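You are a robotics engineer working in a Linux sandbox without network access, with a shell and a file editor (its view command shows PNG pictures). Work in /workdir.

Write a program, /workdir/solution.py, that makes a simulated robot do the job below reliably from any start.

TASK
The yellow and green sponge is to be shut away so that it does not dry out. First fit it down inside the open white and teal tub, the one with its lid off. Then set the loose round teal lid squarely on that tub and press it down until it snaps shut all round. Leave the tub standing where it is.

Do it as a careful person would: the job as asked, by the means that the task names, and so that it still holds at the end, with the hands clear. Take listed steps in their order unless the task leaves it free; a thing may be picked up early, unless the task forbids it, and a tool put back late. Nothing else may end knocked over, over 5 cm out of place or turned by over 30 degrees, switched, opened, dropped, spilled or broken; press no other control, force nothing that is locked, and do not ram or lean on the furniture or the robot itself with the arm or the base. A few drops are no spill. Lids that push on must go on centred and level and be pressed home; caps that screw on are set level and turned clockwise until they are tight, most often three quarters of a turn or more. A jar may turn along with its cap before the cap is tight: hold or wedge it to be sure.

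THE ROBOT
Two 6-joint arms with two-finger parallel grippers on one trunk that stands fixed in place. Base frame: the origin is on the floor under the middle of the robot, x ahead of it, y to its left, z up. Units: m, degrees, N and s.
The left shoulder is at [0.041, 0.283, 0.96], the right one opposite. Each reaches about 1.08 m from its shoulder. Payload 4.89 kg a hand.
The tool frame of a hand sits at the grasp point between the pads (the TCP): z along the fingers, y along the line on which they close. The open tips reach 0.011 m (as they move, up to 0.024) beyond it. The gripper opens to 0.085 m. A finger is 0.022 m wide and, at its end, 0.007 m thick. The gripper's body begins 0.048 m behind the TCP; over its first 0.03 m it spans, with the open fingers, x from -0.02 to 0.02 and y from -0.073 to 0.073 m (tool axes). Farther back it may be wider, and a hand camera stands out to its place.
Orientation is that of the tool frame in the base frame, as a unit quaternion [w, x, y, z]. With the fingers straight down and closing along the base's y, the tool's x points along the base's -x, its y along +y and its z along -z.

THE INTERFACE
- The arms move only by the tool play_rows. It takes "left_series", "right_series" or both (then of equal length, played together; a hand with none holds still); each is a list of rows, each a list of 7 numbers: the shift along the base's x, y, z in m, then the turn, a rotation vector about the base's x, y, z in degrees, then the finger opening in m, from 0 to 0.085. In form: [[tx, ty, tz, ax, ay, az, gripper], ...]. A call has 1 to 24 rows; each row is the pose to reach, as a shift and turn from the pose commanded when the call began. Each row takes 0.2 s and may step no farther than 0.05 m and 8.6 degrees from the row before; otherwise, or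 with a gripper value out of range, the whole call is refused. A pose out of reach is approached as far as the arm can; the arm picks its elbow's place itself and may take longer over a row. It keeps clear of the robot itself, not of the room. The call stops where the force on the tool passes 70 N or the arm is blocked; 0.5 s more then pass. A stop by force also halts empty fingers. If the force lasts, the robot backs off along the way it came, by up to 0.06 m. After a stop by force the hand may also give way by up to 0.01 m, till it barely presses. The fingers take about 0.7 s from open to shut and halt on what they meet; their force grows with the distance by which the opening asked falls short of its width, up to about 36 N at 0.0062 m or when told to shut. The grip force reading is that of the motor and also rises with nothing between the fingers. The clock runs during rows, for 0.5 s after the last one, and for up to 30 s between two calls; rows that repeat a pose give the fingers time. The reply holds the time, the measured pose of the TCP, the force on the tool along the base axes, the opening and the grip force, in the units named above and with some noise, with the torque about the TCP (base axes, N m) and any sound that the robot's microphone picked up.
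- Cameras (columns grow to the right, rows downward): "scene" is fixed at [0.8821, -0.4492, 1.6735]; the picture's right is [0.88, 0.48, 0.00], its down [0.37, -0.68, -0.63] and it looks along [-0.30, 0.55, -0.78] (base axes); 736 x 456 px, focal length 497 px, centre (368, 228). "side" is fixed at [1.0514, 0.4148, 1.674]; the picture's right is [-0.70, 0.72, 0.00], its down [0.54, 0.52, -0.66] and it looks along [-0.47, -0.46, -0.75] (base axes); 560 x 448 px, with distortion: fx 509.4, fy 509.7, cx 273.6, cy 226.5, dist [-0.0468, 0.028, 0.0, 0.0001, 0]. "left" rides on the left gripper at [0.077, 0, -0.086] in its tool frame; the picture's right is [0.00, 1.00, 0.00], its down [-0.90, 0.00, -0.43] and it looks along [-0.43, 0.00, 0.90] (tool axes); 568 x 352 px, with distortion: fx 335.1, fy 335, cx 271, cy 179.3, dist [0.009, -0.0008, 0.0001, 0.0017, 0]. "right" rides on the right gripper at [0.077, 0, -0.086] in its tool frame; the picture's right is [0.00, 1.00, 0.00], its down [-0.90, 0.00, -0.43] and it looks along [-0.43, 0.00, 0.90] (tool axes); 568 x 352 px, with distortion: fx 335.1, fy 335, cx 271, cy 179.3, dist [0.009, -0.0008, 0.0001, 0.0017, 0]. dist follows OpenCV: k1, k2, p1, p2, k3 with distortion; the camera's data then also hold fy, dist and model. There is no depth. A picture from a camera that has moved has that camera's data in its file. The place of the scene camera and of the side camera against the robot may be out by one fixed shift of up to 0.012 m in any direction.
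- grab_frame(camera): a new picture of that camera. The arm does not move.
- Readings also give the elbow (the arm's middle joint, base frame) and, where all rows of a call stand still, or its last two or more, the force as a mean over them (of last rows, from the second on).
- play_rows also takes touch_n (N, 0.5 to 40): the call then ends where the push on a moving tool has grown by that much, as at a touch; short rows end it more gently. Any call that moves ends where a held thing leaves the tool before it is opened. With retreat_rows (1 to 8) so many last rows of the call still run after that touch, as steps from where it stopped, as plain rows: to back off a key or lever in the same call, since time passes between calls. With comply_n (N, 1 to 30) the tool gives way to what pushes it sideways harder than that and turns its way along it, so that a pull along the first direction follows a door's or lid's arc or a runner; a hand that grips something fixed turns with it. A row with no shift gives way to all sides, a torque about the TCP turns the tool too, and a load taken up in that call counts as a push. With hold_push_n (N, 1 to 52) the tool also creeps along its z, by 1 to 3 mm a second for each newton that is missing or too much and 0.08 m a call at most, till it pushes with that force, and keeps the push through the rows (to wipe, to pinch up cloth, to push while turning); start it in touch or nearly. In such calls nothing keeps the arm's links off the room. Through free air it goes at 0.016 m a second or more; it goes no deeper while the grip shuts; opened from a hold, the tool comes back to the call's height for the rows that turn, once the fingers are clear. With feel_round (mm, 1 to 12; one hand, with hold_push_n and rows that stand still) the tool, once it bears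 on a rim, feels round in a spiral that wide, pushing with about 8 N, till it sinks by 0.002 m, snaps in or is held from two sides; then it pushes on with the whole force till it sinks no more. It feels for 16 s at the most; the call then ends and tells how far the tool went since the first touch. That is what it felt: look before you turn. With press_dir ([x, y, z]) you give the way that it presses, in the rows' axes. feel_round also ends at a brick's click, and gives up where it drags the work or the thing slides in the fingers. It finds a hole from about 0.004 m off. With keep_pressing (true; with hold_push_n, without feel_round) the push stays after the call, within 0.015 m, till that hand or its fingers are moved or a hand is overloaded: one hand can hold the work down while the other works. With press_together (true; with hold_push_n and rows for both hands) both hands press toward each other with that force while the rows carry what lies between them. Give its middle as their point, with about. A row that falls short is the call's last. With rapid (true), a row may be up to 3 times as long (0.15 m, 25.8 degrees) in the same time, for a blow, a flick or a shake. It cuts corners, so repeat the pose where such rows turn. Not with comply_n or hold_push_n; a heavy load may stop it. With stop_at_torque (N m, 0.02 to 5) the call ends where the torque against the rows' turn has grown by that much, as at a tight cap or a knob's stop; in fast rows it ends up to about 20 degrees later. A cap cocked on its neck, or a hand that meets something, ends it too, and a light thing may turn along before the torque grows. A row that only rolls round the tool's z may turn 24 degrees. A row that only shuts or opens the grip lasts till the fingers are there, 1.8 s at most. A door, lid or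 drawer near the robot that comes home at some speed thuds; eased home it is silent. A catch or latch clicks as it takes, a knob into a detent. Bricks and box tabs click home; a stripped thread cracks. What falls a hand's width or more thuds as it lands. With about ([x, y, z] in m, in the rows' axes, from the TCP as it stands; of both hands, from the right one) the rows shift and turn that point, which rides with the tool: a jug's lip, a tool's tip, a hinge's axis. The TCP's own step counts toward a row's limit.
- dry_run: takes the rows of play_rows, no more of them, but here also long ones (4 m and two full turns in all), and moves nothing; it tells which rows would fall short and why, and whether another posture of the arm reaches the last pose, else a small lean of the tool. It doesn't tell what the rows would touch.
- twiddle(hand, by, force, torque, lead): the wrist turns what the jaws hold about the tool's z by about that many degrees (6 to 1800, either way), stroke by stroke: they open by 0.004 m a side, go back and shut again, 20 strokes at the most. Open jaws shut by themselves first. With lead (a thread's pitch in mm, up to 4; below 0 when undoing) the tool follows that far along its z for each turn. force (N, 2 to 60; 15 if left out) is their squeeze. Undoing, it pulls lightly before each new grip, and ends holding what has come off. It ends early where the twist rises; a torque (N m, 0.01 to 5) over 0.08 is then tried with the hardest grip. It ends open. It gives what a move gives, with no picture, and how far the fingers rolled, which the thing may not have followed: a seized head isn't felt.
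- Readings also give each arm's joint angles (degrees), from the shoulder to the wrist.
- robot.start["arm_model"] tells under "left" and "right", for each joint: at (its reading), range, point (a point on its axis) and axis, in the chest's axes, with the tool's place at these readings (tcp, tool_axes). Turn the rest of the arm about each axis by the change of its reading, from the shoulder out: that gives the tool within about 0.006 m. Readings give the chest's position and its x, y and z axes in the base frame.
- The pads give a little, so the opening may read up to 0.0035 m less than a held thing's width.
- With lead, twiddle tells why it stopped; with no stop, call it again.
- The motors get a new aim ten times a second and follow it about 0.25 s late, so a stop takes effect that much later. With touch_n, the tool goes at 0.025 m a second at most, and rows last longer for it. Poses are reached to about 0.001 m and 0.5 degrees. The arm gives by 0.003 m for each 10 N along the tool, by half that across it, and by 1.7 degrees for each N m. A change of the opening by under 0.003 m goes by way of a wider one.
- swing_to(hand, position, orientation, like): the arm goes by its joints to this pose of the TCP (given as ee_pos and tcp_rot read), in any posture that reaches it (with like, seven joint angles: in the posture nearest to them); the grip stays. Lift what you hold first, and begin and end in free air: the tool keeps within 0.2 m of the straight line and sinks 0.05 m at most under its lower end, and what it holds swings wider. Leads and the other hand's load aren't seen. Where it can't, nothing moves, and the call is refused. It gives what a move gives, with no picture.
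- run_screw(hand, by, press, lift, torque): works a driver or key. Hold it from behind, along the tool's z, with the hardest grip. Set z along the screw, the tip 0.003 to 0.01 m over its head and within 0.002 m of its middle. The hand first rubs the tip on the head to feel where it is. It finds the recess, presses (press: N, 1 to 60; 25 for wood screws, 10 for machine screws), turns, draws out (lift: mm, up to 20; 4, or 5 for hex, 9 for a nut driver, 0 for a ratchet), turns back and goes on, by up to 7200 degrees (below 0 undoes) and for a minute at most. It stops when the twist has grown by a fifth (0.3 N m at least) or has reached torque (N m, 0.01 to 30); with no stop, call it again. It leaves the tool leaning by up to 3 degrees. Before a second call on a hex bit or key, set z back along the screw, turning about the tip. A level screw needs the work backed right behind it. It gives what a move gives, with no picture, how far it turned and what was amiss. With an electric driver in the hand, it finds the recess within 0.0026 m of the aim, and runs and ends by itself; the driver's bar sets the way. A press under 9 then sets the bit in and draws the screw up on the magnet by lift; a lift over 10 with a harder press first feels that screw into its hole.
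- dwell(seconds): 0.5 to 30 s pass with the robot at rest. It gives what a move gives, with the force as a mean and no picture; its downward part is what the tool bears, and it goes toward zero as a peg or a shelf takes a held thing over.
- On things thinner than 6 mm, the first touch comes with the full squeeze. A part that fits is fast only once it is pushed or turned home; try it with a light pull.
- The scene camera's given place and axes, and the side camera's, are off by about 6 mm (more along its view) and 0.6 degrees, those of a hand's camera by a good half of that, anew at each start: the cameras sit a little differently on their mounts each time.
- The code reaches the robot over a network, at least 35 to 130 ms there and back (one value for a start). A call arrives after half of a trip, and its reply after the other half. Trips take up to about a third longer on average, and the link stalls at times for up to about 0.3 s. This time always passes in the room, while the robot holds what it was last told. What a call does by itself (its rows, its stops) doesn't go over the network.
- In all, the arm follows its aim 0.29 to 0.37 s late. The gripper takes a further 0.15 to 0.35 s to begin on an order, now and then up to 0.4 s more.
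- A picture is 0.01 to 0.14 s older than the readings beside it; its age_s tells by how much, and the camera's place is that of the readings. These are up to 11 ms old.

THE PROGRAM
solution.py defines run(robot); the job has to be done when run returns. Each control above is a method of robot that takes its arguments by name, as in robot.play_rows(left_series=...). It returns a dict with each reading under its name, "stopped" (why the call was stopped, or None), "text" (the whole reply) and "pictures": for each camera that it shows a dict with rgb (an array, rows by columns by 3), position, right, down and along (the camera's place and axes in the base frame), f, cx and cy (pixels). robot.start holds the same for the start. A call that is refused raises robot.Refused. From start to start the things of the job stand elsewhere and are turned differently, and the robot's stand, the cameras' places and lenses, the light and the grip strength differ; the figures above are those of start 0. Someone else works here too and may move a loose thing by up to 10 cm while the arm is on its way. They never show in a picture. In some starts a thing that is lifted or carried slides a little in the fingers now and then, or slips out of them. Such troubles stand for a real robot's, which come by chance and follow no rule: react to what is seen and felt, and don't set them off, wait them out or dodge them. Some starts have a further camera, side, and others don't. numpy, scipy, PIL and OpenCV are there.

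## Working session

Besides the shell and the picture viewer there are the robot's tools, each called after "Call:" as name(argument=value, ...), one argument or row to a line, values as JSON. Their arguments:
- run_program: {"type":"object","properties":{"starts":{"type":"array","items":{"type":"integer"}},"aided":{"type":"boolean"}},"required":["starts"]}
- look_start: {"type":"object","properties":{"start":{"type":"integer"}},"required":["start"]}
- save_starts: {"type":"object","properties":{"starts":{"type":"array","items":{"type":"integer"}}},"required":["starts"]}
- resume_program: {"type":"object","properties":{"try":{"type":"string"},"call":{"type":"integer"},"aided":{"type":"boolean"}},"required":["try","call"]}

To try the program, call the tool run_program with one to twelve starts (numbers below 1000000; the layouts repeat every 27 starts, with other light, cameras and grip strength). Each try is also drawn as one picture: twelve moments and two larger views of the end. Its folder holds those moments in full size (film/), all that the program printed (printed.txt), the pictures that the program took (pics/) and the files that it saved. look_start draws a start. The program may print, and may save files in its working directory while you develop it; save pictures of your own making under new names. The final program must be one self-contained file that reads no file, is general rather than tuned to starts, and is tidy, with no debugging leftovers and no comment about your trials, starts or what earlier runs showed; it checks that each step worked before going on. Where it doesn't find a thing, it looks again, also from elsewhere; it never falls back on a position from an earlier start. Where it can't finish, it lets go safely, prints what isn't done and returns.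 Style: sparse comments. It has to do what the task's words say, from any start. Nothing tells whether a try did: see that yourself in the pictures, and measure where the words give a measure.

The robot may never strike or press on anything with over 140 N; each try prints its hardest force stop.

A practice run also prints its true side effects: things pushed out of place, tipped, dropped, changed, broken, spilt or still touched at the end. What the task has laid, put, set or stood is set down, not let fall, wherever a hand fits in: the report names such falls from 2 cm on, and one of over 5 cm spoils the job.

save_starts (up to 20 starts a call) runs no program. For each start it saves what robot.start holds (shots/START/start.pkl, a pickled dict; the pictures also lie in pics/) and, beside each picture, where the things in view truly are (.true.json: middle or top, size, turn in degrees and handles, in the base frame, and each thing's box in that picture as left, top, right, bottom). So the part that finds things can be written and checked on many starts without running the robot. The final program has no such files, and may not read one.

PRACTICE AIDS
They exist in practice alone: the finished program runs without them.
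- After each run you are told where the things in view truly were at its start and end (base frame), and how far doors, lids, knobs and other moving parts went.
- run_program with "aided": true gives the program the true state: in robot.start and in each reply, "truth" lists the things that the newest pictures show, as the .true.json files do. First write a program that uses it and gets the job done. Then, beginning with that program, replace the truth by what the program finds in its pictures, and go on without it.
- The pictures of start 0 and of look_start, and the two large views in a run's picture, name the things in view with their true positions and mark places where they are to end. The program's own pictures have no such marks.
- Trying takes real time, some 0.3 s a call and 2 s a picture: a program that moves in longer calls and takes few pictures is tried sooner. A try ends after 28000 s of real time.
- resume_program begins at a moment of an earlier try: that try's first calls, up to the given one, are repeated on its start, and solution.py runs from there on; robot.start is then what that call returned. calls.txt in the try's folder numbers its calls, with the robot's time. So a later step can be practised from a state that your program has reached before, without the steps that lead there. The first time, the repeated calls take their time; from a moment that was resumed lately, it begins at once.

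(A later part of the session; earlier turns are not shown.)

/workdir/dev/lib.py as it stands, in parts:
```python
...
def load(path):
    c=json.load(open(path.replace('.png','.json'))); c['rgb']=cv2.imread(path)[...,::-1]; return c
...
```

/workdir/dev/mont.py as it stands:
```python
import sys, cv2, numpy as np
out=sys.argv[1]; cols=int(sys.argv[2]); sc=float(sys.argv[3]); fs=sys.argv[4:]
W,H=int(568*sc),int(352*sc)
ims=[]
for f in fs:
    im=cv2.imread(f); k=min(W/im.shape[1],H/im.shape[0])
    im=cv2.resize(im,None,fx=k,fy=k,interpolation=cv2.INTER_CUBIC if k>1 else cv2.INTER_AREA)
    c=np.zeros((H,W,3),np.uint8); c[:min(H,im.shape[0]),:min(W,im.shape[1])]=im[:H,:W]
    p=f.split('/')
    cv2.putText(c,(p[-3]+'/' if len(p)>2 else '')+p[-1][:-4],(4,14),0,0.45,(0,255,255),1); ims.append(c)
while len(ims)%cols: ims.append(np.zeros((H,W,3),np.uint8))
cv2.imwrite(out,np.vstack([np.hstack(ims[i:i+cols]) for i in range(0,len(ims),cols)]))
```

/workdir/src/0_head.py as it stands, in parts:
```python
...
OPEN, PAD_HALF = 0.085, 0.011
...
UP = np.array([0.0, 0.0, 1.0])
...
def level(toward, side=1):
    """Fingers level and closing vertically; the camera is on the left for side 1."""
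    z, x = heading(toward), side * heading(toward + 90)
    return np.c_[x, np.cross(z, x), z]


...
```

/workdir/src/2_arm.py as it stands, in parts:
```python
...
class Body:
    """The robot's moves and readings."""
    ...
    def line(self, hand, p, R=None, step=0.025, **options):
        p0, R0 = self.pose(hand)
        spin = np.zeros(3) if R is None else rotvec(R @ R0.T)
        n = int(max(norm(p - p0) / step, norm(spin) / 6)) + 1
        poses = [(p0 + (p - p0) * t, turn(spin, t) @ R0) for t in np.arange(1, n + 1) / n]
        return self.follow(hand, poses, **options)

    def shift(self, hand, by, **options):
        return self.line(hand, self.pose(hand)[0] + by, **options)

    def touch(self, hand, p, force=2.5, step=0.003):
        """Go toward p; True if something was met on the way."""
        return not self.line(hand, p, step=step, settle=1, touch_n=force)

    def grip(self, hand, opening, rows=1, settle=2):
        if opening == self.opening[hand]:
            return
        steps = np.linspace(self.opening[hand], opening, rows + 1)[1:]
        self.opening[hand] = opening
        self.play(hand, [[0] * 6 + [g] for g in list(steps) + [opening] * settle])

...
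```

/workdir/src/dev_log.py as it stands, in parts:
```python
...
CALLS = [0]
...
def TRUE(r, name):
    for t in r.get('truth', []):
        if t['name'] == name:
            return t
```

```bash
cd /workdir && cat src/4_job.py src/dev_log.py dev/build.py dev/show.sh
```

```text
# ---------------------------------------------------------------- finding things

class Finder:
    """Keeps the places of the sponge, the lid and the tub up to date."""

    def __init__(self, body, plan):
        self.body, self.plan = body, plan
        self.sponge, self.sponge_frame = None, None
        self.lid, self.lid_normal, self.face_up = None, UP, True

    def free_hands(self):
        return [h for h in HANDS if not self.body.load[h]]

    def survey(self, attempt):
        for hand in self.free_hands():
            self.plan.travel(hand, self.plan.lookout(hand, attempt))
        return [self.body.look(camera) for camera in self.body.fixed_cameras + self.free_hands()]

    def map_worktop(self):
        """First places of everything; the level at which the pictures agree on the lid is the worktop's."""
        plan = self.plan
        for attempt in range(3):
            views = self.survey(attempt)
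            score, self.lid = max((spot_lid(views, z)[0] for z in np.arange(0.6, 1.08, 0.012)), key=lambda f: f[0])
            if score > 1.0:
                break
        else:
            raise Trouble('the lid was not found')
        plan.table = self.lid[2] - LID_H / 2
        plan.edge_point, plan.inward = spot_edge(views, plan.table, self.lid)
        plan.tub = self.spot('tub', views)[0]
        self.find('tub', z_spread=0.05)
        plan.table = plan.tub[2] - TUB_H
        plan.edge_point, plan.inward = spot_edge(views, plan.table, self.lid)
        self.sponge, self.lid = self.spot('sponge', views)[0], self.spot('lid', views)[0]
        print('map', score, plan.table, plan.edge_point, plan.inward, plan.tub, self.sponge, self.lid, self.body.mount)  # DEV

    def spot(self, thing, views):
        """Likely places of a thing, the best first."""
        table = self.plan.table
        if thing == 'tub':
            found = spot_tub(views, table + TUB_H)
        elif thing == 'sponge':
            found = spot_sponge(views, table + SPONGE[2])
        else:
            found = spot_lid(views, table + LID_H / 2) + spot_lid(views, table + TUB_H)[:1]
        found.sort(key=lambda f: -f[0])
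        return [p for score, p in found if score > 0.6 * found[0][0]] or [found[0][1]]

    def hide_tub(self, view):
        view.hide(np.vstack([circle(self.plan.tub - UP * h, TUB_R + 0.002) for h in (0, TUB_H)]))

    def measure_tub(self, view, guess, z_spread=0.001):
        rim, share = fit_rim(view, guess, z_spread)
        print('  rim', rim, share)  # DEV
        if share < (0.45 if norm(rim - self.plan.tub) < 0.003 else 0.65) or abs(rim[2] - guess[2]) > 0.003 + z_spread:
            return False
        self.plan.tub = rim if z_spread > 0.01 else np.r_[rim[:2], self.plan.table + TUB_H]
        return True

    def measure_sponge(self, view, guess):
        self.hide_tub(view)
        centre, frame, match = fit_sponge(view, guess, self.plan.table)
        print('  sponge', centre, bearing(frame[:, 0]), frame[2], match)  # DEV
        if match < 0.7:
            return False
        self.sponge, self.sponge_frame = centre, frame
        return True

    def measure_lid(self, view, guess):
        on_table = guess[2] < self.plan.table + TUB_H / 2
        centre, normal, (outline, label) = fit_lid(view, guess, *((0.001, 2) if on_table else (0.003, 8)))
        print('  lid', centre, np.degrees(normal[:2]), outline, label)  # DEV
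        if (outline < 0.65 and outline + label < 0.95) or abs(centre[2] - guess[2]) > 0.015:
            return False
        middle, ring_ = (np.median(view.sample(view.teal, view.project(circle(centre, r)))) for r in (0.028, 0.046))
        self.lid, self.lid_normal, self.face_up = centre, normal, label > 0.3 or middle < 0.5 * ring_
        return True

    def measure(self, thing, hand, guess, **options):
        """Look with one hand from where it is."""
        view = self.body.look(hand)
        fit = {'tub': self.measure_tub, 'sponge': self.measure_sponge, 'lid': self.measure_lid}[thing]
        return fit(view, guess, **options) or any(fit(view, k, **options) for k in self.spot(thing, [view]))

    def find(self, thing, seen_by=None, **options):
        """Measure a thing from close by, and search the worktop if it is not at its last place."""
        guesses = [{'tub': self.plan.tub, 'sponge': self.sponge, 'lid': self.lid}[thing]]
        near = seen_by and norm(self.body.pose(seen_by)[0] - guesses[0]) < 0.3
        if near and self.measure(thing, seen_by, guesses[0], **options):
            return
        for attempt in range(4):
            if attempt:
                guesses = self.spot(thing, self.survey(attempt - 1))
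            for guess in guesses:
                hands = [h for h in sorted(self.plan.by_distance(guess), key=self.body.flipped) if h in self.free_hands()]
                for hand in hands:
                    busy = [self.body.joints(OTHER[hand])] if self.body.load[OTHER[hand]] else []
                    views = self.plan.viewpoints(hand, guess, 0.24, busy)
                    if views:
                        self.body.grip(hand, OPEN)
                        self.plan.travel(hand, views[attempt % len(views)])
                        if self.measure(thing, hand, guess, **options):
                            return
                        break
        raise Trouble(f'the {thing} was not found')

    def watch_tub(self, hand, busy):
        """Post an idle hand where it sees the tub while the other arm takes the busy postures."""
        views = self.plan.viewpoints(hand, self.plan.tub, 0.27, [*busy, self.body.joints(OTHER[hand])])
        if not views:
            self.plan.park(hand)
            return None
        self.body.grip(hand, OPEN)
        self.plan.travel(hand, views[0], make_room=False)
        return hand


# ---------------------------------------------------------------- the job

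class Job:
    def __init__(self, robot):
        self.body = Body(robot)
        self.plan = Planner(self.body)
        self.eyes = Finder(self.body, self.plan)
        self.taken_from = None
        self.edge_felt = self.snapped = False

    def holds(self, hand):
        """Whether the fingers still squeeze something."""
        if self.body.squeeze(hand) < 2.5 or self.body.width(hand) < 0.004:
            self.body.load[hand] = ()
        return bool(self.body.load[hand])

    def lay_down(self, hand, p, R, opening):
        """Set what the hand holds on the worktop and draw the hand away."""
        body = self.body
        self.plan.travel(hand, body.arm[hand].solve(p + UP * 0.04, R, body.flipped(hand)))
        if self.holds(hand):
            body.touch(hand, p, force=4)
        self.release(hand, opening)
        body.shift(hand, -R[:, 2] * 0.045 + UP * 0.01, step=0.012)

    def release(self, hand, opening):
        self.body.grip(hand, opening, rows=4)
        self.body.load[hand] = ()

    # The sponge

    def stow_sponge(self):
        body, plan, eyes = self.body, self.plan, self.eyes
        eyes.find('sponge')
        relays = 0
        for _ in range(10):
            centre, frame = eyes.sponge, eyes.sponge_frame
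            grasp, insertion, cost = plan.sponge_move(centre, frame)
            if grasp is None:
                raise Trouble('there is no room to grip the sponge')
            hand = grasp['hand']
            place = plan.better_place(grasp, centre, frame) if cost > 25 and relays < 2 else (None, None, np.inf)
            print('plan', hand, cost, grasp['cost'], slant(-grasp['R'][:, 2]), insertion and slant(-insertion['R'][:, 2]), place[2])  # DEV
            if insertion is None and place[0] is None:
                raise Trouble('the sponge cannot be brought into the tub')
            watcher = None
            if insertion:
                way = np.linspace(plan.raised(hand, grasp['q']), insertion['qs'][0], 6)
                watcher = eyes.watch_tub(OTHER[hand], [*insertion['qs'], grasp['q'], *way])
            body.grip(hand, grasp['opening'])
            plan.travel(hand, grasp['q'])
            eyes.find('sponge', seen_by=hand)
            turned = np.abs(frame.T @ eyes.sponge_frame).diagonal().min() < np.cos(np.radians(8))
            if norm(eyes.sponge - centre) > 0.006 or turned or norm(body.pose(hand)[0] - grasp['before']) > 0.01:
                continue
            if self.pick_sponge(grasp):
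                if place[2] < cost - 8:
                    relays += 1
                    self.lay_down(hand, *place[:2], grasp['opening'])
                    eyes.sponge = place[0] + place[1] @ grasp['centre']
                elif self.sponge_is_in(self.insert_sponge(grasp, watcher)):
                    return
            eyes.find('sponge')
        raise Trouble('the sponge would not go into the tub')

    def pick_sponge(self, grasp):
        body, hand, R = self.body, grasp['hand'], grasp['R']
        body.line(hand, grasp['p'] - R[:, 2] * 0.035 + UP * 0.003, R, step=0.012)
        if not body.touch(hand, grasp['p'], force=5, step=0.005):
            body.grip(hand, grasp['held'], rows=2, settle=3)
            body.load[hand] = [(*(grasp['centre'] + grasp['axis'] * d), 0.036) for d in (-0.02, 0.022)]
            self.taken_from = (grasp['p'], R, grasp['opening'])
            if self.holds(hand):
                body.shift(hand, UP * 0.04, step=0.012)
            if self.holds(hand):
                return True
        body.grip(hand, grasp['opening'])
        body.line(hand, grasp['before'], step=0.012)
        return False

    def insert_sponge(self, grasp, watcher):
        """Lower the sponge into the tub and let go. False if it was lost or put back on the way."""
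        body, plan, hand = self.body, self.plan, grasp['hand']
        for _ in range(5):
            insertion, tub = plan.insertion(grasp), plan.tub
            if insertion is None:
                break
            if not watcher or plan.apart(hand, insertion['qs'][1]) < 0.03:
                watcher = self.eyes.watch_tub(OTHER[hand], insertion['qs'])
            plan.travel(hand, insertion['qs'][0])
            if not self.holds(hand):
                return False
            if watcher:
                self.eyes.find('tub', seen_by=watcher)
            if norm(plan.tub - tub) > 0.004:
                continue
            goal = insertion['p'] + plan.tub - tub
            body.touch(hand, goal, force=4, step=0.005)
            deep = self.holds(hand) and body.pose(hand)[0][2] < goal[2] + 0.012
            if deep:
                self.release(hand, grasp['free'])
            body.shift(hand, UP * np.clip(insertion['above'][2] - body.pose(hand)[0][2], 0, 0.04), step=0.006, settle=0)
            body.line(hand, insertion['above'], step=0.015)
            if not self.holds(hand):
                return deep
        self.lay_down(hand, *self.taken_from)
        return False

    def sponge_is_in(self, put_there):
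        """Look into the tub, and tuck down whatever of the sponge shows in its mouth."""
        body, plan = self.body, self.plan
        for tucks in range(3):
            self.eyes.find('tub')
            inside, outside = sponge_at_mouth(body.last_view, plan.tub)
            print('mouth', inside, outside)  # DEV
            if inside < 1e-4:
                return (put_there or tucks > 0) and outside < 1e-4
            if outside < 3e-5 and (put_there or tucks):
                return True
            hand, R, q = plan.pressing(0)
            body.grip(hand, 0)
            plan.travel(hand, q)
            body.touch(hand, tcp_for_tips(plan.tub - UP * 0.022, R, 0), force=15, step=0.005)
            body.line(hand, body.arm[hand].forward(q)[0], step=0.012)
        raise Trouble('the sponge sticks out of the tub')

    # The lid

    def shut_tub(self):
        plan, eyes = self.plan, self.eyes
        watcher, nudges = None, 0
        for _ in range(20):
            eyes.find('lid', seen_by=watcher)
            if eyes.lid[2] < plan.table + TUB_H / 2:
                watcher, nudges = None, 0
                if not self.edge_felt:
                    self.feel_edge()
                if plan.depth(eyes.lid) > LID_INSIDE + 0.008:
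                    self.pull_lid()
                else:
                    watcher = self.fetch_lid()
            elif not eyes.face_up:
                raise Trouble('the lid lies upside down on the tub')
            elif self.lid_is_square() and self.press_lid():
                return
            else:
                nudges += 1
                watcher = self.nudge_lid(0.001 + 0.002 * nudges)
        raise Trouble('the lid would not go on')

    def feel_edge(self):
        """Touch the worktop's front edge with the fingertips."""
        body, plan = self.body, self.plan
        hand, R = plan.by_distance(self.eyes.lid)[0], leaning(bearing(plan.inward), 0)
        spot = self.eyes.lid - plan.inward * plan.depth(self.eyes.lid)
        sideways = np.cross(UP, plan.inward) * body.arm[hand].side
        spot += sideways * max(0.16 - (spot - plan.tub) @ sideways, 0)
        spot[2] = plan.table - 0.011 + tip_reach(PULL_OPENING)
        body.grip(hand, PULL_OPENING)
        for out in (0.04, 0.09, 0.14):
            start = spot - plan.inward * out
            plan.travel(hand, body.arm[hand].solve(start + UP * 0.04, R))
            if not body.touch(hand, start, force=3, step=0.005):
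                self.edge_felt = body.touch(hand, spot + plan.inward * 0.04, force=3, step=0.004)
                if self.edge_felt:
                    plan.edge_point = body.pose(hand)[0] + plan.inward * PAD_HALF
                body.shift(hand, -plan.inward * 0.008)
            body.shift(hand, UP * 0.05)
            if self.edge_felt:
                print('edge', plan.edge_point)  # DEV
                return
        raise Trouble('the edge of the worktop was not found')

    def pull_lid(self):
        body, plan = self.body, self.plan
        for hand in plan.by_distance(self.eyes.lid):
            pull = plan.pull(hand, self.eyes.lid)
            if pull:
                break
        else:
            raise Trouble('the lid is out of reach')
        body.grip(hand, PULL_OPENING)
        plan.travel(hand, pull['q'])
        body.line(hand, pull['start'] + UP * 0.02, step=0.015)
        touched = body.touch(hand, pull['start'] - UP * 0.006, force=3, step=0.002)
        error = body.pose(hand)[0][2] - pull['start'][2]
        print('table error', error, touched, slant(-pull['R'][:, 2]), bearing(pull['back']))  # DEV
        if touched and error < 0.005:
            lift = UP * (error + 0.003)
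            body.line(hand, pull['start'] + lift)
            body.line(hand, pull['end'] + lift, step=0.01)
            body.shift(hand, pull['back'] * 0.005)
            self.eyes.lid = pull['goal']
        body.shift(hand, UP * 0.05)

    def fetch_lid(self):
        """Pinch the overhanging lid and lay it on the tub. Returns the hand that watches the tub."""
        body, plan, eyes = self.body, self.plan, self.eyes
        lid, face_up = eyes.lid, eyes.face_up
        for hand in plan.by_distance(lid):
            pinch = plan.pinch(hand, lid, face_up)
            if pinch:
                break
        else:
            raise Trouble('there is no room to pinch the lid')
        body.grip(hand, 0.035)
        plan.travel(hand, pinch['q'])
        watcher = eyes.watch_tub(OTHER[hand], [plan.laying(hand)[1]])
        eyes.find('lid', seen_by=hand)
        if norm(eyes.lid - lid) > 0.006 or not body.flipped(hand):
            return None
        body.line(hand, pinch['front'], pinch['R'], step=0.02)
        if not body.touch(hand, pinch['p'], force=3, step=0.005):
            body.grip(hand, 0, rows=3, settle=3)
            body.load[hand] = [(x, 0, 0.059 + z, 0.022) for x, z, _ in circle(0, 0.032, count=6)]
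            self.taken_from = (pinch['p'], pinch['R'], 0.035)
        if not self.holds(hand):
            body.grip(hand, 0.035)
            body.line(hand, pinch['front'], step=0.012)
            body.shift(hand, UP * 0.09)
            return None
        self.lift_lid(hand, lid, face_up)
        if self.holds(hand):
            self.lay_lid(hand, watcher)
        return watcher if eyes.lid[2] > plan.table + TUB_H / 2 else None

    def lift_lid(self, hand, lid, face_up):
        """Raise the lid in over the worktop and above the tub's rim, its top side up."""
        body, plan = self.body, self.plan
        p, R = body.pose(hand)
        inward = max((d for d in (0.07, 0.04, 0.02) if norm(flat(lid + plan.inward * d - plan.tub)) > 0.125), default=0)
        heights = [0.004, 0.01, 0.02, 0.035, 0.05, 0.07, 0.09, 0.11, 0.13, 0.145, 0.155]
        way = [(p + UP * h + plan.inward * np.clip(1.2 * (h - 0.012), 0, inward), R) for h in heights]
        if body.follow(hand, way) and not face_up:
            body.sweep(hand, body.joints(hand) * [1, 1, 1, 1, 1, -1])

    def lay_lid(self, hand, watcher):
        """Lay the lid on the rim, a little short of the middle: the lower finger stays outside the tub."""
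        body, plan, eyes = self.body, self.plan, self.eyes
        for _ in range(4):
            tub = plan.tub
            eyes.find('tub', seen_by=watcher)
            R, q = plan.laying(hand)
            if watcher and norm(plan.tub - tub) < 0.02 and plan.apart(hand, q) > 0.03:
                break
            watcher = eyes.watch_tub(OTHER[hand], [q])
        ahead, aside = R[:, 2], R[:, 0]
        goal = plan.tub - ahead * (TUB_R + 0.004 + tip_reach(0.01)) + UP * (LID_H / 2 + 0.001)
        body.line(hand, goal + UP * 0.022, R, step=0.025)
        if not self.holds(hand):
            return
        expected = goal + UP * 0.021 + ahead * (tip_reach(0.01) + LID_R - PINCH)
        if watcher and eyes.measure_lid(body.look(watcher), expected):
            goal += aside * np.clip((plan.tub - eyes.lid) @ aside, -0.02, 0.02)
            body.line(hand, goal + UP * 0.018, step=0.005)
        body.touch(hand, goal, force=2.5, step=0.002)
        self.release(hand, 0.04)
        body.shift(hand, -ahead * 0.03, step=0.005)
        eyes.lid = plan.tub - ahead * (PINCH + 0.002) + UP * 0.003

    def lid_is_square(self):
        return slant(self.eyes.lid_normal) < 2.3 and self.eyes.lid[2] < self.plan.tub[2] + 0.004

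    def nudge_lid(self, beyond):
        """Push a cocked lid along the rim till its skirt drops over. Returns the hand that watches."""
        body, plan, eyes = self.body, self.plan, self.eyes
        # A cocked lid hangs down on the side to which it is off.
        off = flat(eyes.lid - plan.tub)
        if norm(off) > 0.045:
            plan.tub = np.r_[eyes.lid[:2], plan.tub[2]] - 0.1 * flat(eyes.lid_normal)
            off = flat(eyes.lid - plan.tub)
        nudge = plan.nudge(plan.tub + unit(off + 0.05 * flat(eyes.lid_normal)) * (norm(off) + 1e-3), beyond)
        if nudge is None:
            raise Trouble('the lid cannot be reached for centring')
        hand = nudge['hand']
        watcher = OTHER[hand]
        if plan.apart(hand, nudge['qs'][2]) < 0.03 or not body.flipped(hand):
            watcher = eyes.watch_tub(watcher, nudge['qs'])
        body.grip(hand, 0)
        if body.flipped(hand) and norm(body.pose(hand)[0] - nudge['before']) < 0.08:
            body.line(hand, nudge['before'], nudge['R'], step=0.01)
        else:
            plan.travel(hand, nudge['qs'][0])
        body.line(hand, nudge['start'], step=0.006)
        body.touch(hand, nudge['end'], force=5, step=0.0015)
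        body.line(hand, nudge['start'], step=0.005, settle=0)
        body.line(hand, nudge['before'], step=0.01)
        eyes.lid = plan.tub + UP * 0.001
        return watcher

    def press_lid(self):
        """Press the lid's middle till it snaps, then all round. True if it then lies evenly low."""
        body, plan, eyes = self.body, self.plan, self.eyes
        for _ in range(3):
            plan.tub = np.r_[eyes.lid[:2], plan.tub[2]]
            hand, R, q = plan.pressing(0.04)
            body.grip(hand, 0)
            plan.travel(hand, q)
            eyes.find('lid', seen_by=hand)
            if not self.lid_is_square():
                return False
            if norm(flat(eyes.lid - plan.tub)) < 0.006 and body.opening[hand] == 0:
                break
        top = np.r_[eyes.lid[:2], plan.tub[2] + 0.005]

        def press(point, force):
            body.line(hand, tcp_for_tips(point + UP * 0.006, R, 0), R, step=0.012)
            body.touch(hand, tcp_for_tips(point - UP * 0.025, R, 0), force=force, step=0.0014)
            snapped, height = body.heard('snap'), body.pose(hand)[0][2] - tcp_for_tips(point, R, 0)[2]
            body.line(hand, tcp_for_tips(point + UP * 0.006, R, 0), step=0.006, settle=0)
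            print('press', force, snapped, height)  # DEV
            return snapped or body.heard('snap'), height

        for force in (20, 32, 45):
            snapped = press(top, force)[0]
            if snapped:
                break
        around = [press(point, min(force, 25)) for point in circle(top, 0.04, count=4)]
        body.line(hand, body.arm[hand].forward(q)[0])
        self.snapped = self.snapped or snapped or any(s for s, _ in around)
        return self.snapped and np.ptp([h for _, h in around]) < 0.002

    def clear_hands(self):
        """Set down whatever is still held and move both hands away."""
        for hand in HANDS:
            try:
                if self.holds(hand):
                    self.lay_down(hand, *self.taken_from)
                self.plan.park(hand)
            except (Trouble, self.body.robot.Refused) as trouble:
                print(f'The {hand} hand could not be cleared: {trouble}')


def run(robot):
    job = Job(robot)
    left_to_do = 'the sponge is not in the tub and the lid is not on'
    try:
        job.eyes.map_worktop()
        job.stow_sponge()
        left_to_do = 'the lid is not snapped shut'
        job.shut_tub()
        print('The sponge is in the tub and the lid has snapped shut.')
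    except (Trouble, robot.Refused) as trouble:
        print(f'Not done: {left_to_do} ({trouble}).')
    job.clear_hands()

np.set_printoptions(precision=4, suppress=True, linewidth=200)

CALLS = [0]


def LOG(b, hand, n, options):
    CALLS[0] += 1
    if n is None:
        return print('  #%d look' % CALLS[0], hand)
    r = b.reply
    extra = [l.replace('the force on the tool changed by as much as was asked', 'TOUCH').split('; the commanded')[0][:150] for l in r['text'].split('\n') if not l.startswith(('left', 'right', 'chest', 'time'))]
    tr = ' '.join('%s%s%s' % (t['name'][-6:], t['centre'], t.get('tilt') or '') for t in r.get('truth', []) if t['name'] in ('sponge', 'lid', 'stain powder tub'))
    print('  #%d' % CALLS[0], r['time_s'], hand[0], n, options or '', r[hand + '_ee_pos'], 'F', r[hand + '_contact_force'], 'w', r[hand + '_gripper_width'], r[hand + '_grip_force'], extra or '', tr)


def TRUE(r, name):
    for t in r.get('truth', []):
        if t['name'] == name:
            return t

import sys
dev = len(sys.argv) > 1 and sys.argv[1] == 'dev'
parts = ['0_head', '1_see', '2_arm', '3_plan'] + (['dev_log'] if dev else []) + ['4_job']
text = '\n\n\n'.join(open(f'/workdir/src/{p}.py').read().strip('\n') for p in parts) + '\n'
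if not dev:
    text = ''.join(l for l in text.splitlines(True) if not l.rstrip().endswith('# DEV'))
for extra in sys.argv[2:]:
    text += '\n\n' + open(extra).read()
compile(text, 'solution.py', 'exec')
open('/workdir/solution.py', 'w').write(text)
print(len(text.splitlines()), 'lines')
#!/bin/bash
# key lines of the given runs
for d in "$@"; do echo "== $d"; grep -v "^  #" $d/printed.txt | cut -c1-170; grep "stopped" $d/printed.txt | grep -v TOUCH | cut -c1-330; done
```

```bash
cd /workdir && cut -c1-330 runs/010_start2/printed.txt | sed -n '1,200p' | awk 'NR>=60' ; ls runs/010_start2/pics
```

```text
  #49 112.2 l 9  [0.75, 0.2166, 1.004] F [1.0, 0.7, -0.8] w 0.085 0.1  sponge[0.944, 0.121, 0.909] er tub[0.933, 0.113, 0.921] lid[0.748, 0.215, 0.863]
  #50 look left
  lid [0.7481 0.2155 0.8625] [-0.4451  0.1552] 1.0 1.0
  #51 114.5 l 3  [0.75, 0.2167, 1.004] F [-0.1, 0.7, 0.4] w 0.0352 0.0  sponge[0.944, 0.121, 0.909] er tub[0.933, 0.113, 0.921] lid[0.748, 0.215, 0.863]
  #52 118.3 l 16  [0.5007, 0.3588, 1.1892] F [0.0, -0.3, 0.4] w 0.0352 0.0  sponge[0.944, 0.121, 0.909] er tub[0.933, 0.113, 0.921] lid[0.748, 0.215, 0.863]
  #53 122.2 l swing  [0.5001, 0.3599, 1.19] F [-0.1, 0.6, -0.7] w 0.0352 0.0  sponge[0.944, 0.121, 0.909] er tub[0.933, 0.113, 0.921] lid[0.748, 0.215, 0.863]
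  #54 126.1 l 16  [0.6479, 0.2156, 0.9518] F [-0.4, 0.2, 0.0] w 0.0352 0.0  sponge[0.944, 0.121, 0.909] er tub[0.933, 0.113, 0.921] lid[0.748, 0.215, 0.863]
  #55 128.0 r 3  [0.4988, -0.3592, 1.1898] F [1.2, -0.3, -0.5] w 0.0851 0.0  sponge[0.944, 0.121, 0.909] er tub[0.933, 0.113, 0.921] lid[0.748, 0.215, 0.863]
  #56 133.5 r 24  [0.89, 0.0325, 1.127] F [0.7, 0.6, 0.1] w 0.0851 0.0  sponge[0.944, 0.121, 0.909] er tub[0.933, 0.113, 0.921] lid[0.748, 0.215, 0.863]
  #57 134.4 r 1  [0.8901, 0.0324, 1.127] F [-0.6, -0.2, 0.4] w 0.0851 0.0  sponge[0.944, 0.121, 0.909] er tub[0.933, 0.113, 0.921] lid[0.748, 0.215, 0.863]
  #58 look left
  lid [0.7495 0.2143 0.8627] [-0.097   0.1336] 0.875 0.9166666666666666
  #59 136.6 l 7  [0.6495, 0.2162, 0.8623] F [0.0, -0.1, 0.3] w 0.0352 0.0  sponge[0.944, 0.121, 0.909] er tub[0.933, 0.113, 0.921] lid[0.748, 0.215, 0.863]
  #60 139.0 l 9 {'touch_n': 3} [0.69, 0.2141, 0.8626] F [-0.9, 0.2, 1.1] w 0.0352 0.0  sponge[0.944, 0.121, 0.909] er tub[0.933, 0.113, 0.921] lid[0.748, 0.215, 0.863]
  #61 141.5 l 6  [0.6901, 0.2141, 0.8635] F [-1.0, 0.0, 2.5] w 0.0095 44.6  sponge[0.944, 0.121, 0.909] er tub[0.933, 0.113, 0.921] lid[0.748, 0.215, 0.863]
  #62 144.8 l 13  [0.7598, 0.213, 1.0194] F [0.5, 0.4, 0.2] w 0.0097 44.8  sponge[0.944, 0.121, 0.909] er tub[0.933, 0.113, 0.921] lid[0.816, 0.214, 1.004]17
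  #63 look right
  rim [0.9319 0.1127 0.982 ] 0.9583333333333334
  #64 147.0 l 7  [0.856, 0.1409, 1.0089] F [0.1, -0.5, -0.6] w 0.0097 44.7  sponge[0.997, 0.06, 0.909] er tub[0.989, 0.051, 0.921] lid[0.91, 0.123, 0.994]16
  #65 look right
  lid [0.9039 0.1172 1.0081] [1.8511 2.7848] 0.18055555555555555 0.5277777777777778
  #66 148.5 l 12 {'touch_n': 2.5} [0.8562, 0.1408, 1.0084] F [-0.4, 0.5, 0.3] w 0.0097 44.8 ['stopped in row 3 (left hand): TOUCH'] sponge[0.997, 0.059, 0.909] er tub[0.989, 0.051, 0.921] lid[0.91, 0.123, 0.994]16
  #67 151.2 l 6  [0.8562, 0.1408, 1.0084] F [0.0, 0.2, 0.0] w 0.0401 0.0  sponge[0.997, 0.059, 0.909] er tub[0.989, 0.051, 0.921] lid[0.89, 0.137, 0.863]180
  #68 153.4 l 8  [0.8292, 0.1512, 1.008] F [-0.3, 0.3, 0.4] w 0.0401 0.1  sponge[0.997, 0.059, 0.909] er tub[0.989, 0.051, 0.921] lid[0.89, 0.137, 0.863]180
  #69 look right
  lid [0.905  0.1175 0.985 ] [0.0762 0.1032] 0.125 0.013888888888888888
  lid [0.8898 0.1355 0.8618] [-0.0496 -0.023 ] 0.9444444444444444 0.0
Not done: the lid is not snapped shut (the lid is out of reach).
  #70 158.8 l 22  [0.4984, 0.3584, 1.1892] F [0.2, 0.2, -0.4] w 0.0401 0.0  sponge[0.997, 0.059, 0.909] er tub[0.989, 0.051, 0.921] lid[0.89, 0.137, 0.863]180
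  #71 164.2 r 24  [0.4993, -0.3601, 1.1886] F [-0.3, -0.6, 0.4] w 0.0851 0.1  sponge[0.997, 0.059, 0.909] er tub[0.989, 0.051, 0.921]
  #72 165.1 r 1  [0.4993, -0.36, 1.1886] F [0.0, -0.1, 0.2] w 0.0851 0.1  sponge[0.997, 0.059, 0.909] er tub[0.989, 0.051, 0.921]
000_left.json
000_left.png
000_right.json
000_right.png
000_scene.json
000_scene.png
000_side.json
000_side.png
004_scene.json
004_scene.png
005_side.json
005_side.png
006_left.json
006_left.png
007_right.json
007_right.png
011_left.json
011_left.png
015_right.json
015_right.png
019_right.json
019_right.png
029_left.json
029_left.png
040_left.json
040_left.png
043_left.json
043_left.png
065_left.json
065_left.png
076_left.json
076_left.png
082_right.json
082_right.png
084_right.json
084_right.png
089_right.json
089_right.png
```

```bash
cd /workdir && for d in runs/009* runs/010*; do echo == $d; grep -E "w 0.00[89]" $d/printed.txt | cut -c1-250 | sed -e 's/sponge.*er tub/ tub/' | head -5; done; sed -n 74,92p runs/010_start2/calls.txt; python3 dev/mont.py pics/m1.png 2 1.2 runs/010_start2/pics/076_left.png runs/010_start2/pics/082_right.png runs/010_start2/pics/084_right.png runs/010_start2/pics/089_right.png
```

```text
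== runs/009_start0
  #61 150.0 l 6  [0.6384, 0.1962, 0.8634] F [0.7, -0.6, 2.1] w 0.0091 35.7   tub[0.739, 0.005, 0.921] lid[0.698, 0.199, 0.863]
  #62 153.3 l 13  [0.7077, 0.1968, 1.019] F [-0.3, 0.3, 0.0] w 0.0091 36.0   tub[0.739, 0.005, 0.921] lid[0.767, 0.199, 1.017]2
  #64 156.0 l 9  [0.6723, 0.047, 1.0075] F [-0.2, 0.7, -0.4] w 0.0091 35.9   tub[0.739, 0.005, 0.921] lid[0.724, 0.018, 1.006]2
  #66 157.5 l 3  [0.6692, 0.0444, 1.0065] F [0.2, -0.5, 0.4] w 0.0091 36.1   tub[0.739, 0.005, 0.921] lid[0.721, 0.015, 1.005]2
  #67 160.4 l 11 {'touch_n': 2.5} [0.6686, 0.0442, 0.9899] F [-0.2, 0.0, 0.2] w 0.0091 35.7 ['stopped in row 11 (left hand): the force on the tool changed by as much as was asked; the commanded pose now l']  tub[0.739, 0.0
== runs/010_start1
  #58 130.0 l 6  [0.6393, 0.206, 0.8637] F [0.0, -0.1, 1.4] w 0.0093 24.8   tub[0.864, -0.031, 0.921] lid[0.698, 0.204, 0.863]1
  #59 133.2 l 13  [0.7089, 0.2051, 1.0193] F [-0.8, -0.8, 0.3] w 0.0093 24.6   tub[0.864, -0.031, 0.921] lid[0.767, 0.203, 1.018]2
  #61 136.3 l 11  [0.7959, 0.009, 1.0082] F [-0.9, -0.4, -0.7] w 0.0093 24.7   tub[0.864, -0.031, 0.921] lid[0.847, -0.02, 1.007]2
  #63 137.7 l 3  [0.7947, 0.0112, 1.0074] F [0.4, -0.3, 0.1] w 0.0093 24.5   tub[0.864, -0.031, 0.921] lid[0.845, -0.018, 1.006]2
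  #64 140.7 l 11 {'touch_n': 2.5} [0.7937, 0.0114, 0.9896] F [0.7, -0.2, 0.8] w 0.0093 24.8 ['stopped in row 11 (left hand): TOUCH']  tub[0.864, -0.031, 0.921] lid[0.844, -0.018, 0.989]1
== runs/010_start2
  #61 141.5 l 6  [0.6901, 0.2141, 0.8635] F [-1.0, 0.0, 2.5] w 0.0095 44.6   tub[0.933, 0.113, 0.921] lid[0.748, 0.215, 0.863]
  #62 144.8 l 13  [0.7598, 0.213, 1.0194] F [0.5, 0.4, 0.2] w 0.0097 44.8   tub[0.933, 0.113, 0.921] lid[0.816, 0.214, 1.004]17
  #64 147.0 l 7  [0.856, 0.1409, 1.0089] F [0.1, -0.5, -0.6] w 0.0097 44.7   tub[0.989, 0.051, 0.921] lid[0.91, 0.123, 0.994]16
  #66 148.5 l 12 {'touch_n': 2.5} [0.8562, 0.1408, 1.0084] F [-0.4, 0.5, 0.3] w 0.0097 44.8 ['stopped in row 3 (left hand): TOUCH']  tub[0.989, 0.051, 0.921] lid[0.91, 0.123, 0.994]16
== runs/010_start3
  #60 144.8 l 6  [0.6895, 0.1973, 0.8634] F [0.2, 0.3, 3.0] w 0.009 23.2   tub[0.897, -0.056, 0.921] lid[0.748, 0.2, 0.863]
  #61 148.1 l 13  [0.7585, 0.1969, 1.0178] F [0.2, -0.7, -0.2] w 0.009 22.7   tub[0.897, -0.056, 0.921] lid[0.817, 0.199, 1.016]2
  #63 151.2 l 11  [0.8288, -0.0142, 1.0091] F [0.2, 0.0, 0.0] w 0.009 22.4   tub[0.897, -0.056, 0.921] lid[0.88, -0.042, 1.007]2
  #65 152.9 l 4  [0.825, -0.0178, 1.0072] F [0.0, 0.8, 0.2] w 0.009 22.7   tub[0.897, -0.056, 0.921] lid[0.876, -0.045, 1.005]2
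  #66 155.7 l 11 {'touch_n': 2.5} [0.8259, -0.0178, 0.9894] F [0.0, 0.6, 0.3] w 0.009 23.0 ['stopped in row 11 (left hand): TOUCH']  tub[0.897, -0.056, 0.921] lid[0.878, -0.045, 0.988]1
== runs/010_start4
  #73 170.4 l 6  [0.6399, 0.1993, 0.8635] F [-0.9, -0.3, 3.0] w 0.0091 44.7   tub[0.872, -0.039, 0.921] lid[0.698, 0.199, 0.863]
  #74 173.7 l 13  [0.7099, 0.199, 1.0191] F [-0.6, -0.3, 0.2] w 0.0091 44.8   tub[0.872, -0.039, 0.921] lid[0.768, 0.199, 1.017]2
  #76 176.8 l 11  [0.8019, -0.0004, 1.0092] F [-0.5, 0.2, 0.3] w 0.0091 44.7   tub[0.872, -0.039, 0.921] lid[0.852, -0.029, 1.007]2
  #78 178.5 l 4  [0.8057, 0.0045, 1.0073] F [0.0, 0.2, -1.1] w 0.0091 44.5   tub[0.872, -0.039, 0.921] lid[0.856, -0.024, 1.005]2
  #79 181.4 l 11 {'touch_n': 2.5} [0.8061, 0.0038, 0.9902] F [-0.6, 0.2, 1.0] w 0.0091 44.9 ['stopped in row 11 (left hand): TOUCH']  tub[0.872, -0.039, 0.921] lid[0.857, -0.025, 0.989]2
== runs/010_start5
  #58 137.4 l 6  [0.6374, 0.1987, 0.8638] F [0.1, -0.7, 1.0] w 0.0091 27.5   tub[0.824, 0.025, 0.921] lid[0.699, 0.2, 0.863]1
  #59 140.7 l 13  [0.7084, 0.1985, 1.0182] F [0.2, -0.3, 0.1] w 0.0091 27.5   tub[0.824, 0.025, 0.921] lid[0.77, 0.2, 1.017]2
  #61 143.2 l 8  [0.7523, 0.0613, 1.0088] F [-0.5, 0.0, -0.2] w 0.0091 28.2   tub[0.824, 0.025, 0.921] lid[0.808, 0.035, 1.007]2
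  #63 144.6 l 3  [0.7531, 0.0596, 1.0058] F [-0.1, -0.3, -0.8] w 0.0091 27.7   tub[0.824, 0.025, 0.921] lid[0.809, 0.033, 1.004]2
  #64 147.7 l 11 {'touch_n': 2.5} [0.7528, 0.06, 0.9898] F [-0.5, -0.7, 1.1] w 0.0091 27.6 ['stopped in row 11 (left hand): TOUCH']  tub[0.824, 0.025, 0.921] lid[0.808, 0.033, 0.989]1
== runs/010_start6
  #61 148.1 l 6  [0.6891, 0.1967, 0.8626] F [0.7, 0.4, 1.7] w 0.0093 21.2   tub[0.89, -0.095, 0.921] lid[0.747, 0.199, 0.863]
  #62 151.5 l 13  [0.7593, 0.1976, 1.0179] F [0.0, 1.1, 0.4] w 0.0093 20.2   tub[0.89, -0.095, 0.921] lid[0.818, 0.2, 1.017]2
  #64 155.2 l 13  [0.8214, -0.0557, 1.0086] F [0.5, 0.7, -0.2] w 0.0093 20.7   tub[0.89, -0.095, 0.921] lid[0.872, -0.085, 1.007]2
  #66 157.0 l 4  [0.8225, -0.0511, 1.0051] F [-0.5, -0.3, -0.1] w 0.0093 21.0   tub[0.89, -0.095, 0.921] lid[0.873, -0.08, 1.003]2
  #67 159.7 l 10 {'touch_n': 2.5} [0.8206, -0.0508, 0.9897] F [-0.2, 0.3, -0.7] w 0.0093 20.8 ['stopped in row 10 (left hand): TOUCH']  tub[0.89, -0.095, 0.921] lid[0.871, -0.08, 0.989]1
```

View /workdir/pics/m1.png

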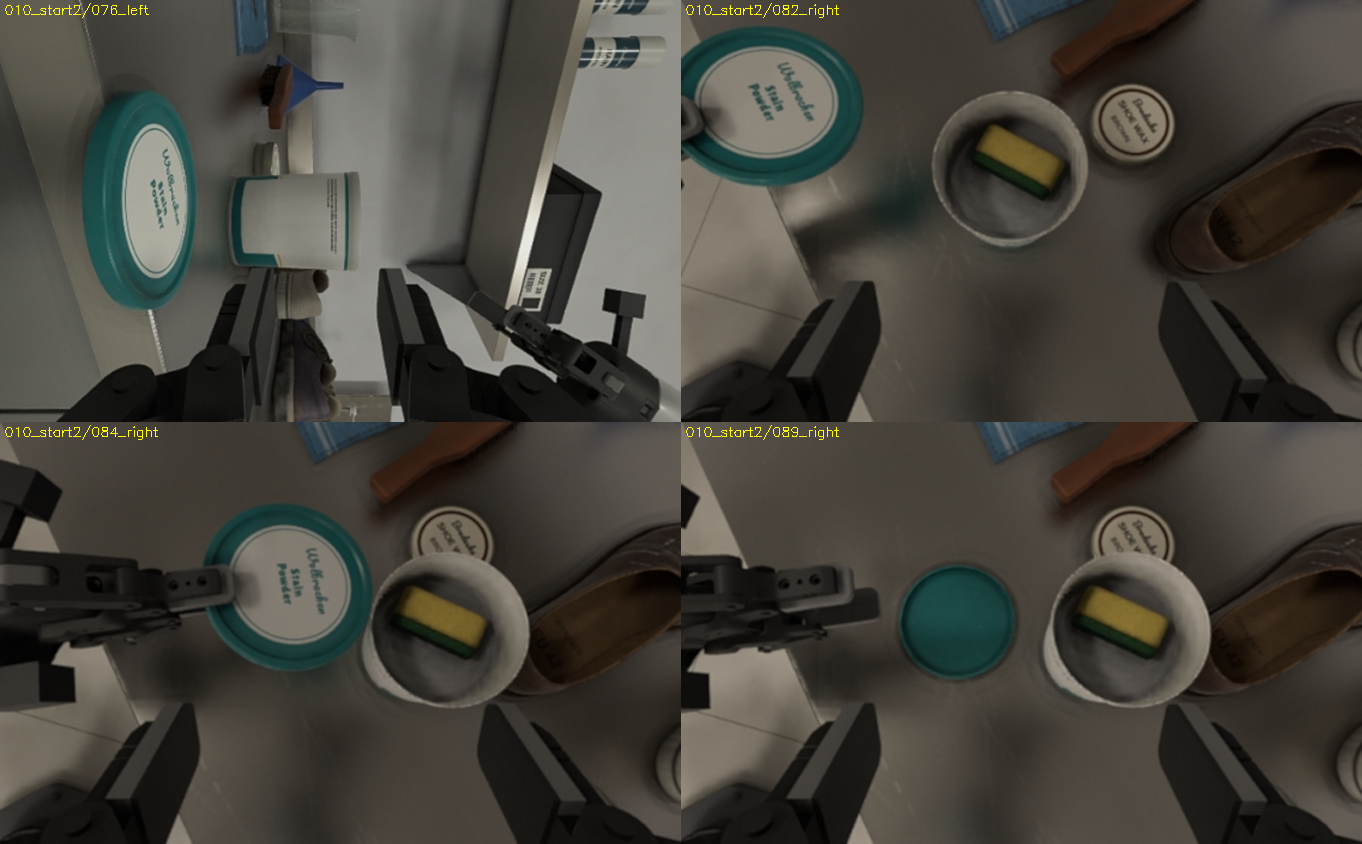

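```bash
cd /workdir && head -5 runs/010_start2/calls.txt; tail -22 runs/010_start2/calls.txt; ls dev; cat shots/2/*.true.json 2>/dev/null | head -0; ls shots/2 shots/2/pics; python3 - <<'E'
import json,glob
for f in glob.glob('/workdir/shots/2/pics/*scene*.true.json'):
    d=json.load(open(f))
    for t in (d if isinstance(d,list) else d.get('things',d)):
        if t['name'] in('lid','sponge','stain powder tub'): print(t)
E
```

```text
1 2.7 s play_rows
2 5.2 s play_rows
3 5.2 s grab_frame
4 5.3 s grab_frame
5 5.5 s grab_frame
51 114.5 s play_rows
52 118.3 s play_rows
53 122.2 s swing_to
54 126.1 s play_rows
55 128.0 s play_rows
56 133.5 s play_rows
57 134.4 s play_rows
58 134.4 s grab_frame
59 136.6 s play_rows
60 139.0 s play_rows
61 141.5 s play_rows
62 144.8 s play_rows
63 144.8 s grab_frame
64 147.0 s play_rows
65 147.1 s grab_frame
66 148.5 s play_rows
67 151.2 s play_rows
68 153.4 s play_rows
69 153.5 s grab_frame
70 158.8 s play_rows
71 164.2 s play_rows
72 165.1 s play_rows
base.py
build.py
e1.py
e2.py
e3.py
e4.py
e5.py
lib.py
mont.py
s0.py
show.sh
t1.py
t2.py
t3.py
t4.py
t5.py
t5a.py
t6.py
t7.py
t8.py
t9.py
shots/2:
pics
start.pkl

shots/2/pics:
000_left.json
000_left.png
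000_left.true.json
000_right.json
000_right.png
000_right.true.json
000_scene.json
000_scene.png
000_scene.true.json
000_side.json
000_side.png
000_side.true.json
{'name': 'sponge', 'centre': [0.963, -0.112, 0.874], 'corners': [[1.016, -0.102, 0.887], [0.974, -0.059, 0.861], [0.91, -0.122, 0.861], [0.952, -0.165, 0.875]], 'top_z': 0.89, 'box': [175, 307, 230, 362]}
{'name': 'stain powder tub', 'centre': [0.928, 0.112, 0.921], 'size': [0.104, 0.104, 0.125], 'yaw': -8.0, 'tilt': 0, 'foot_top_z': [0.858, 0.983], 'box': [256, 330, 334, 440]}
```

```bash
cd /workdir && cat > dev/e6.py <<'E'
def run(robot):
    b = Body.__new__(Body)
    b.robot, b.reply = robot, robot.start
    b.opening = {'left': 0.0, 'right': OPEN}
    def st(tag):
        r = b.reply
        t = TRUE(r, 'lid')
        print(tag, r['left_ee_pos'], r['left_contact_force'], r['left_gripper_width'], r['left_grip_force'], t and (t['centre'], t.get('tilt'), t.get('yaw')))
    st('start')
    for i in range(4):
        b.shift('left', UP * 0.003); st('up')
    for i in range(3):
        b.shift('left', UP * 0.02); st('up')
    for i in range(4):
        b.shift('left', UP * 0.02 + [0.015, 0, 0]); st('up')
E
python3 - <<'E'
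p='/workdir/src/dev_log.py'
s=open(p).read()
s=s.replace("CALLS = [0]\n","CALLS = [0]\n\n\ndef NOTE(*a):\n    with open('log.txt', 'a') as f:\n        print(*a, file=f)\n")
s=s.replace("return print('  #%d look'","return NOTE('  #%d look'").replace("    print('  #%d' % CALLS","    NOTE('  #%d' % CALLS")
open(p,'w').write(s)
import re
p='/workdir/src/4_job.py'
s=open(p).read()
s=re.sub(r"print\((.*)\)  # DEV", r"NOTE(\1)  # DEV", s)
open(p,'w').write(s)
E
python3 dev/build.py dev dev/e6.py
```

```text
1378 lines
```

Call:
resume_program(
  try="010_start2",
  call=61,
  aided=true,
)

```text
start 2: the program ran to its end; ended at 156 s after 11 calls; force stops 0; side effects: powder tub1/cap is still touched; picture: runs/011_start2/film.png
truly, at the start (base frame, m): sponge middle [0.963, -0.112, 0.874]; stain powder tub middle [0.928, 0.112, 0.921], turned -8.0 degrees
truly, at the end (base frame, m): sponge middle [0.944, 0.121, 0.909]; stain powder tub middle [0.933, 0.113, 0.921], turned -8.0 degrees; lid middle [0.807, 0.216, 1.001], turned -87.0 degrees; brown wax tin's lid middle [1.07, 0.12, 0.878], turned -90.0 degrees; brown wax tin middle [1.07, 0.12, 0.869], turned -90.0 degrees; left brown Gresparo loafer middle [1.18, -0.005, 0.9], turned 0.0 degrees; polishing brush middle [1.13, 0.212, 0.877], turned 8.0 degrees; blue cloth middle [1.122, 0.388, 0.859], its own corners [[0.993, 0.507, 0.86], [1.001, 0.268, 0.859], [1.242, 0.274, 0.859], [1.235, 0.513, 0.859]], 100% lying open
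truly, parts that move: top drawer slides from 0 (shut) to 440 (open) mm: 0 at the start, 0 to 0 on the way, 0 at the end; second drawer slides from 0 (shut) to 440 (open) mm: 0 at the start, 0 to 0 on the way, 0 at the end; right cupboard door turns from 0 (shut) to 95 (open) degrees: 0 at the start, 0 to 0 on the way, 0 at the end
start [0.6899, 0.2141, 0.8635] [0.2, 0.3, 2.7] 0.0092 44.4 ([0.748, 0.215, 0.863], 0, -87.0)
up [0.6892, 0.2145, 0.8665] [0.1, -0.1, -0.1] 0.0092 44.7 ([0.747, 0.216, 0.865], 2, -87.0)
up [0.6897, 0.2139, 0.8693] [-0.9, -0.2, 0.1] 0.0092 44.4 ([0.748, 0.215, 0.868], 2, -87.0)
up [0.6888, 0.2148, 0.8721] [-1.2, -0.2, 1.0] 0.0092 44.5 ([0.747, 0.216, 0.87], 2, -87.0)
up [0.689, 0.2147, 0.8754] [-0.7, 0.6, -1.3] 0.0092 44.8 ([0.747, 0.216, 0.874], 2, -87.0)
up [0.6886, 0.2147, 0.8959] [0.1, 0.4, -0.2] 0.0092 44.9 ([0.747, 0.216, 0.894], 2, -87.0)
up [0.6888, 0.214, 0.9164] [-1.6, 0.6, -0.1] 0.0096 44.3 ([0.746, 0.215, 0.902], 16, -87.0)
up [0.6893, 0.2149, 0.9349] [-0.1, -0.1, 0.1] 0.0096 45.1 ([0.746, 0.216, 0.921], 16, -87.0)
up [0.7041, 0.2145, 0.9553] [-0.6, -0.5, -0.5] 0.0096 44.7 ([0.761, 0.216, 0.941], 16, -87.0)
up [0.7192, 0.2146, 0.9749] [-0.8, -0.5, -1.2] 0.0096 44.3 ([0.776, 0.216, 0.961], 16, -87.0)
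up [0.7348, 0.214, 0.995] [0.3, 0.4, 0.6] 0.0096 44.7 ([0.792, 0.215, 0.981], 16, -87.0)
up [0.7503, 0.215, 1.0156] [-0.6, 0.3, -0.4] 0.0096 45.0 ([0.807, 0.216, 1.001], 16, -87.0)
```

```bash
cd /workdir && cat > dev/e6.py <<'E'
def run(robot):
    b = Body.__new__(Body)
    b.robot, b.reply = robot, robot.start
    b.opening = {'left': 0.0, 'right': OPEN}
    def st(tag):
        r = b.reply
        t, u = TRUE(r, 'lid'), TRUE(r, 'stain powder tub')
        print(tag, r['left_ee_pos'], r['left_contact_force'], r['left_gripper_width'], r['left_grip_force'], t and (t['centre'], t.get('tilt')), u and (u['centre'], u.get('tilt')), r['stopped'] and 'stop')
    st('start')
    R = level(-20.4, 1)
    robot.grab_frame(camera='left')
    b.shift('left', UP * 0.025)
    b.line('left', np.array([0.856, 0.1409, 1.04]), R); st('above')
    robot.grab_frame(camera='left'); robot.grab_frame(camera='right')
    for z in (1.02, 1.01, 1.005, 1.0, 0.995, 0.99, 0.988):
        b.touch('left', np.array([0.856, 0.1409, z]), force=8, step=0.002); st('down')
    robot.grab_frame(camera='left'); robot.grab_frame(camera='right')
    b.grip('left', 0.04, rows=4); st('open')
    b.shift('left', -R[:, 2] * 0.03, step=0.005); st('back')
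    robot.grab_frame(camera='right')
E
python3 dev/build.py dev dev/e6.py
```

```text
1383 lines
```

Call:
resume_program(
  try="010_start2",
  call=62,
  aided=true,
)

```text
start 2: the program ran to its end; ended at 166 s after 17 calls; force stops 0; side effects: none; picture: runs/012_start2/film.png
truly, at the start (base frame, m): sponge middle [0.963, -0.112, 0.874]; stain powder tub middle [0.928, 0.112, 0.921], turned -8.0 degrees
truly, at the end (base frame, m): sponge middle [0.944, 0.121, 0.909]; stain powder tub middle [0.933, 0.113, 0.921], turned -8.0 degrees; lid middle [0.911, 0.122, 0.986], turned -108.0 degrees; brown wax tin's lid middle [1.07, 0.12, 0.878], turned -90.0 degrees; brown wax tin middle [1.07, 0.12, 0.869], turned -90.0 degrees; polishing brush middle [1.13, 0.212, 0.877], turned 8.0 degrees; left brown Gresparo loafer middle [1.18, -0.005, 0.9], turned 0.0 degrees; blue cloth middle [1.122, 0.388, 0.859], its own corners [[0.993, 0.507, 0.86], [1.001, 0.268, 0.859], [1.242, 0.274, 0.859], [1.235, 0.513, 0.859]], 100% lying open
truly, parts that move: right cupboard door turns from 0 (shut) to 95 (open) degrees: 0 at the start, 0 to 0 on the way, 0 at the end
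start [0.7596, 0.2131, 1.0195] [0.3, 0.2, 0.0] 0.0092 44.4 ([0.818, 0.214, 1.018], 2) ([0.933, 0.113, 0.921], 0) None
above [0.8531, 0.1427, 1.0416] [-0.6, 0.0, -0.6] 0.0092 44.8 ([0.908, 0.123, 1.04], 2) ([0.933, 0.113, 0.921], 0) None
down [0.8577, 0.1399, 1.0187] [-0.3, 1.0, -0.7] 0.0092 44.8 ([0.913, 0.121, 1.017], 2) ([0.933, 0.113, 0.921], 0) None
down [0.8562, 0.1411, 1.0101] [-0.1, -0.1, -0.4] 0.0092 44.6 ([0.911, 0.122, 1.008], 2) ([0.933, 0.113, 0.921], 0) None
down [0.8556, 0.1406, 1.0056] [0.6, 1.2, 0.0] 0.0092 44.9 ([0.91, 0.121, 1.004], 2) ([0.933, 0.113, 0.921], 0) None
down [0.8566, 0.1412, 0.9993] [0.0, -0.5, -0.9] 0.0092 44.5 ([0.911, 0.122, 0.998], 2) ([0.933, 0.113, 0.921], 0) None
down [0.8556, 0.1404, 0.9952] [-0.4, -0.2, -0.3] 0.0092 44.4 ([0.911, 0.121, 0.993], 2) ([0.933, 0.113, 0.921], 0) None
down [0.8565, 0.141, 0.9904] [0.8, 0.1, 1.2] 0.0092 44.2 ([0.911, 0.122, 0.989], 2) ([0.933, 0.113, 0.921], 0) None
down [0.8566, 0.1412, 0.9888] [0.0, 0.3, 4.6] 0.0092 44.5 ([0.911, 0.122, 0.988], 1) ([0.933, 0.113, 0.921], 0) None
open [0.8565, 0.1412, 0.9881] [0.1, 0.9, -0.3] 0.0397 0.1 ([0.911, 0.122, 0.986], 8) ([0.933, 0.113, 0.921], 0) None
back [0.828, 0.1513, 0.9873] [0.5, -0.6, -0.1] 0.0397 0.1 ([0.911, 0.122, 0.986], 8) ([0.933, 0.113, 0.921], 0) None
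```

```bash
cd /workdir && tail -3 runs/011_start2/calls.txt; sed -i "s/b.shift('left', UP \* 0.025)/b.shift('left', UP * 0.03)/" dev/e6.py; python3 dev/build.py dev dev/e6.py
```

```text
70 153.2 s play_rows
71 154.7 s play_rows
72 155.9 s play_rows
1383 lines
```

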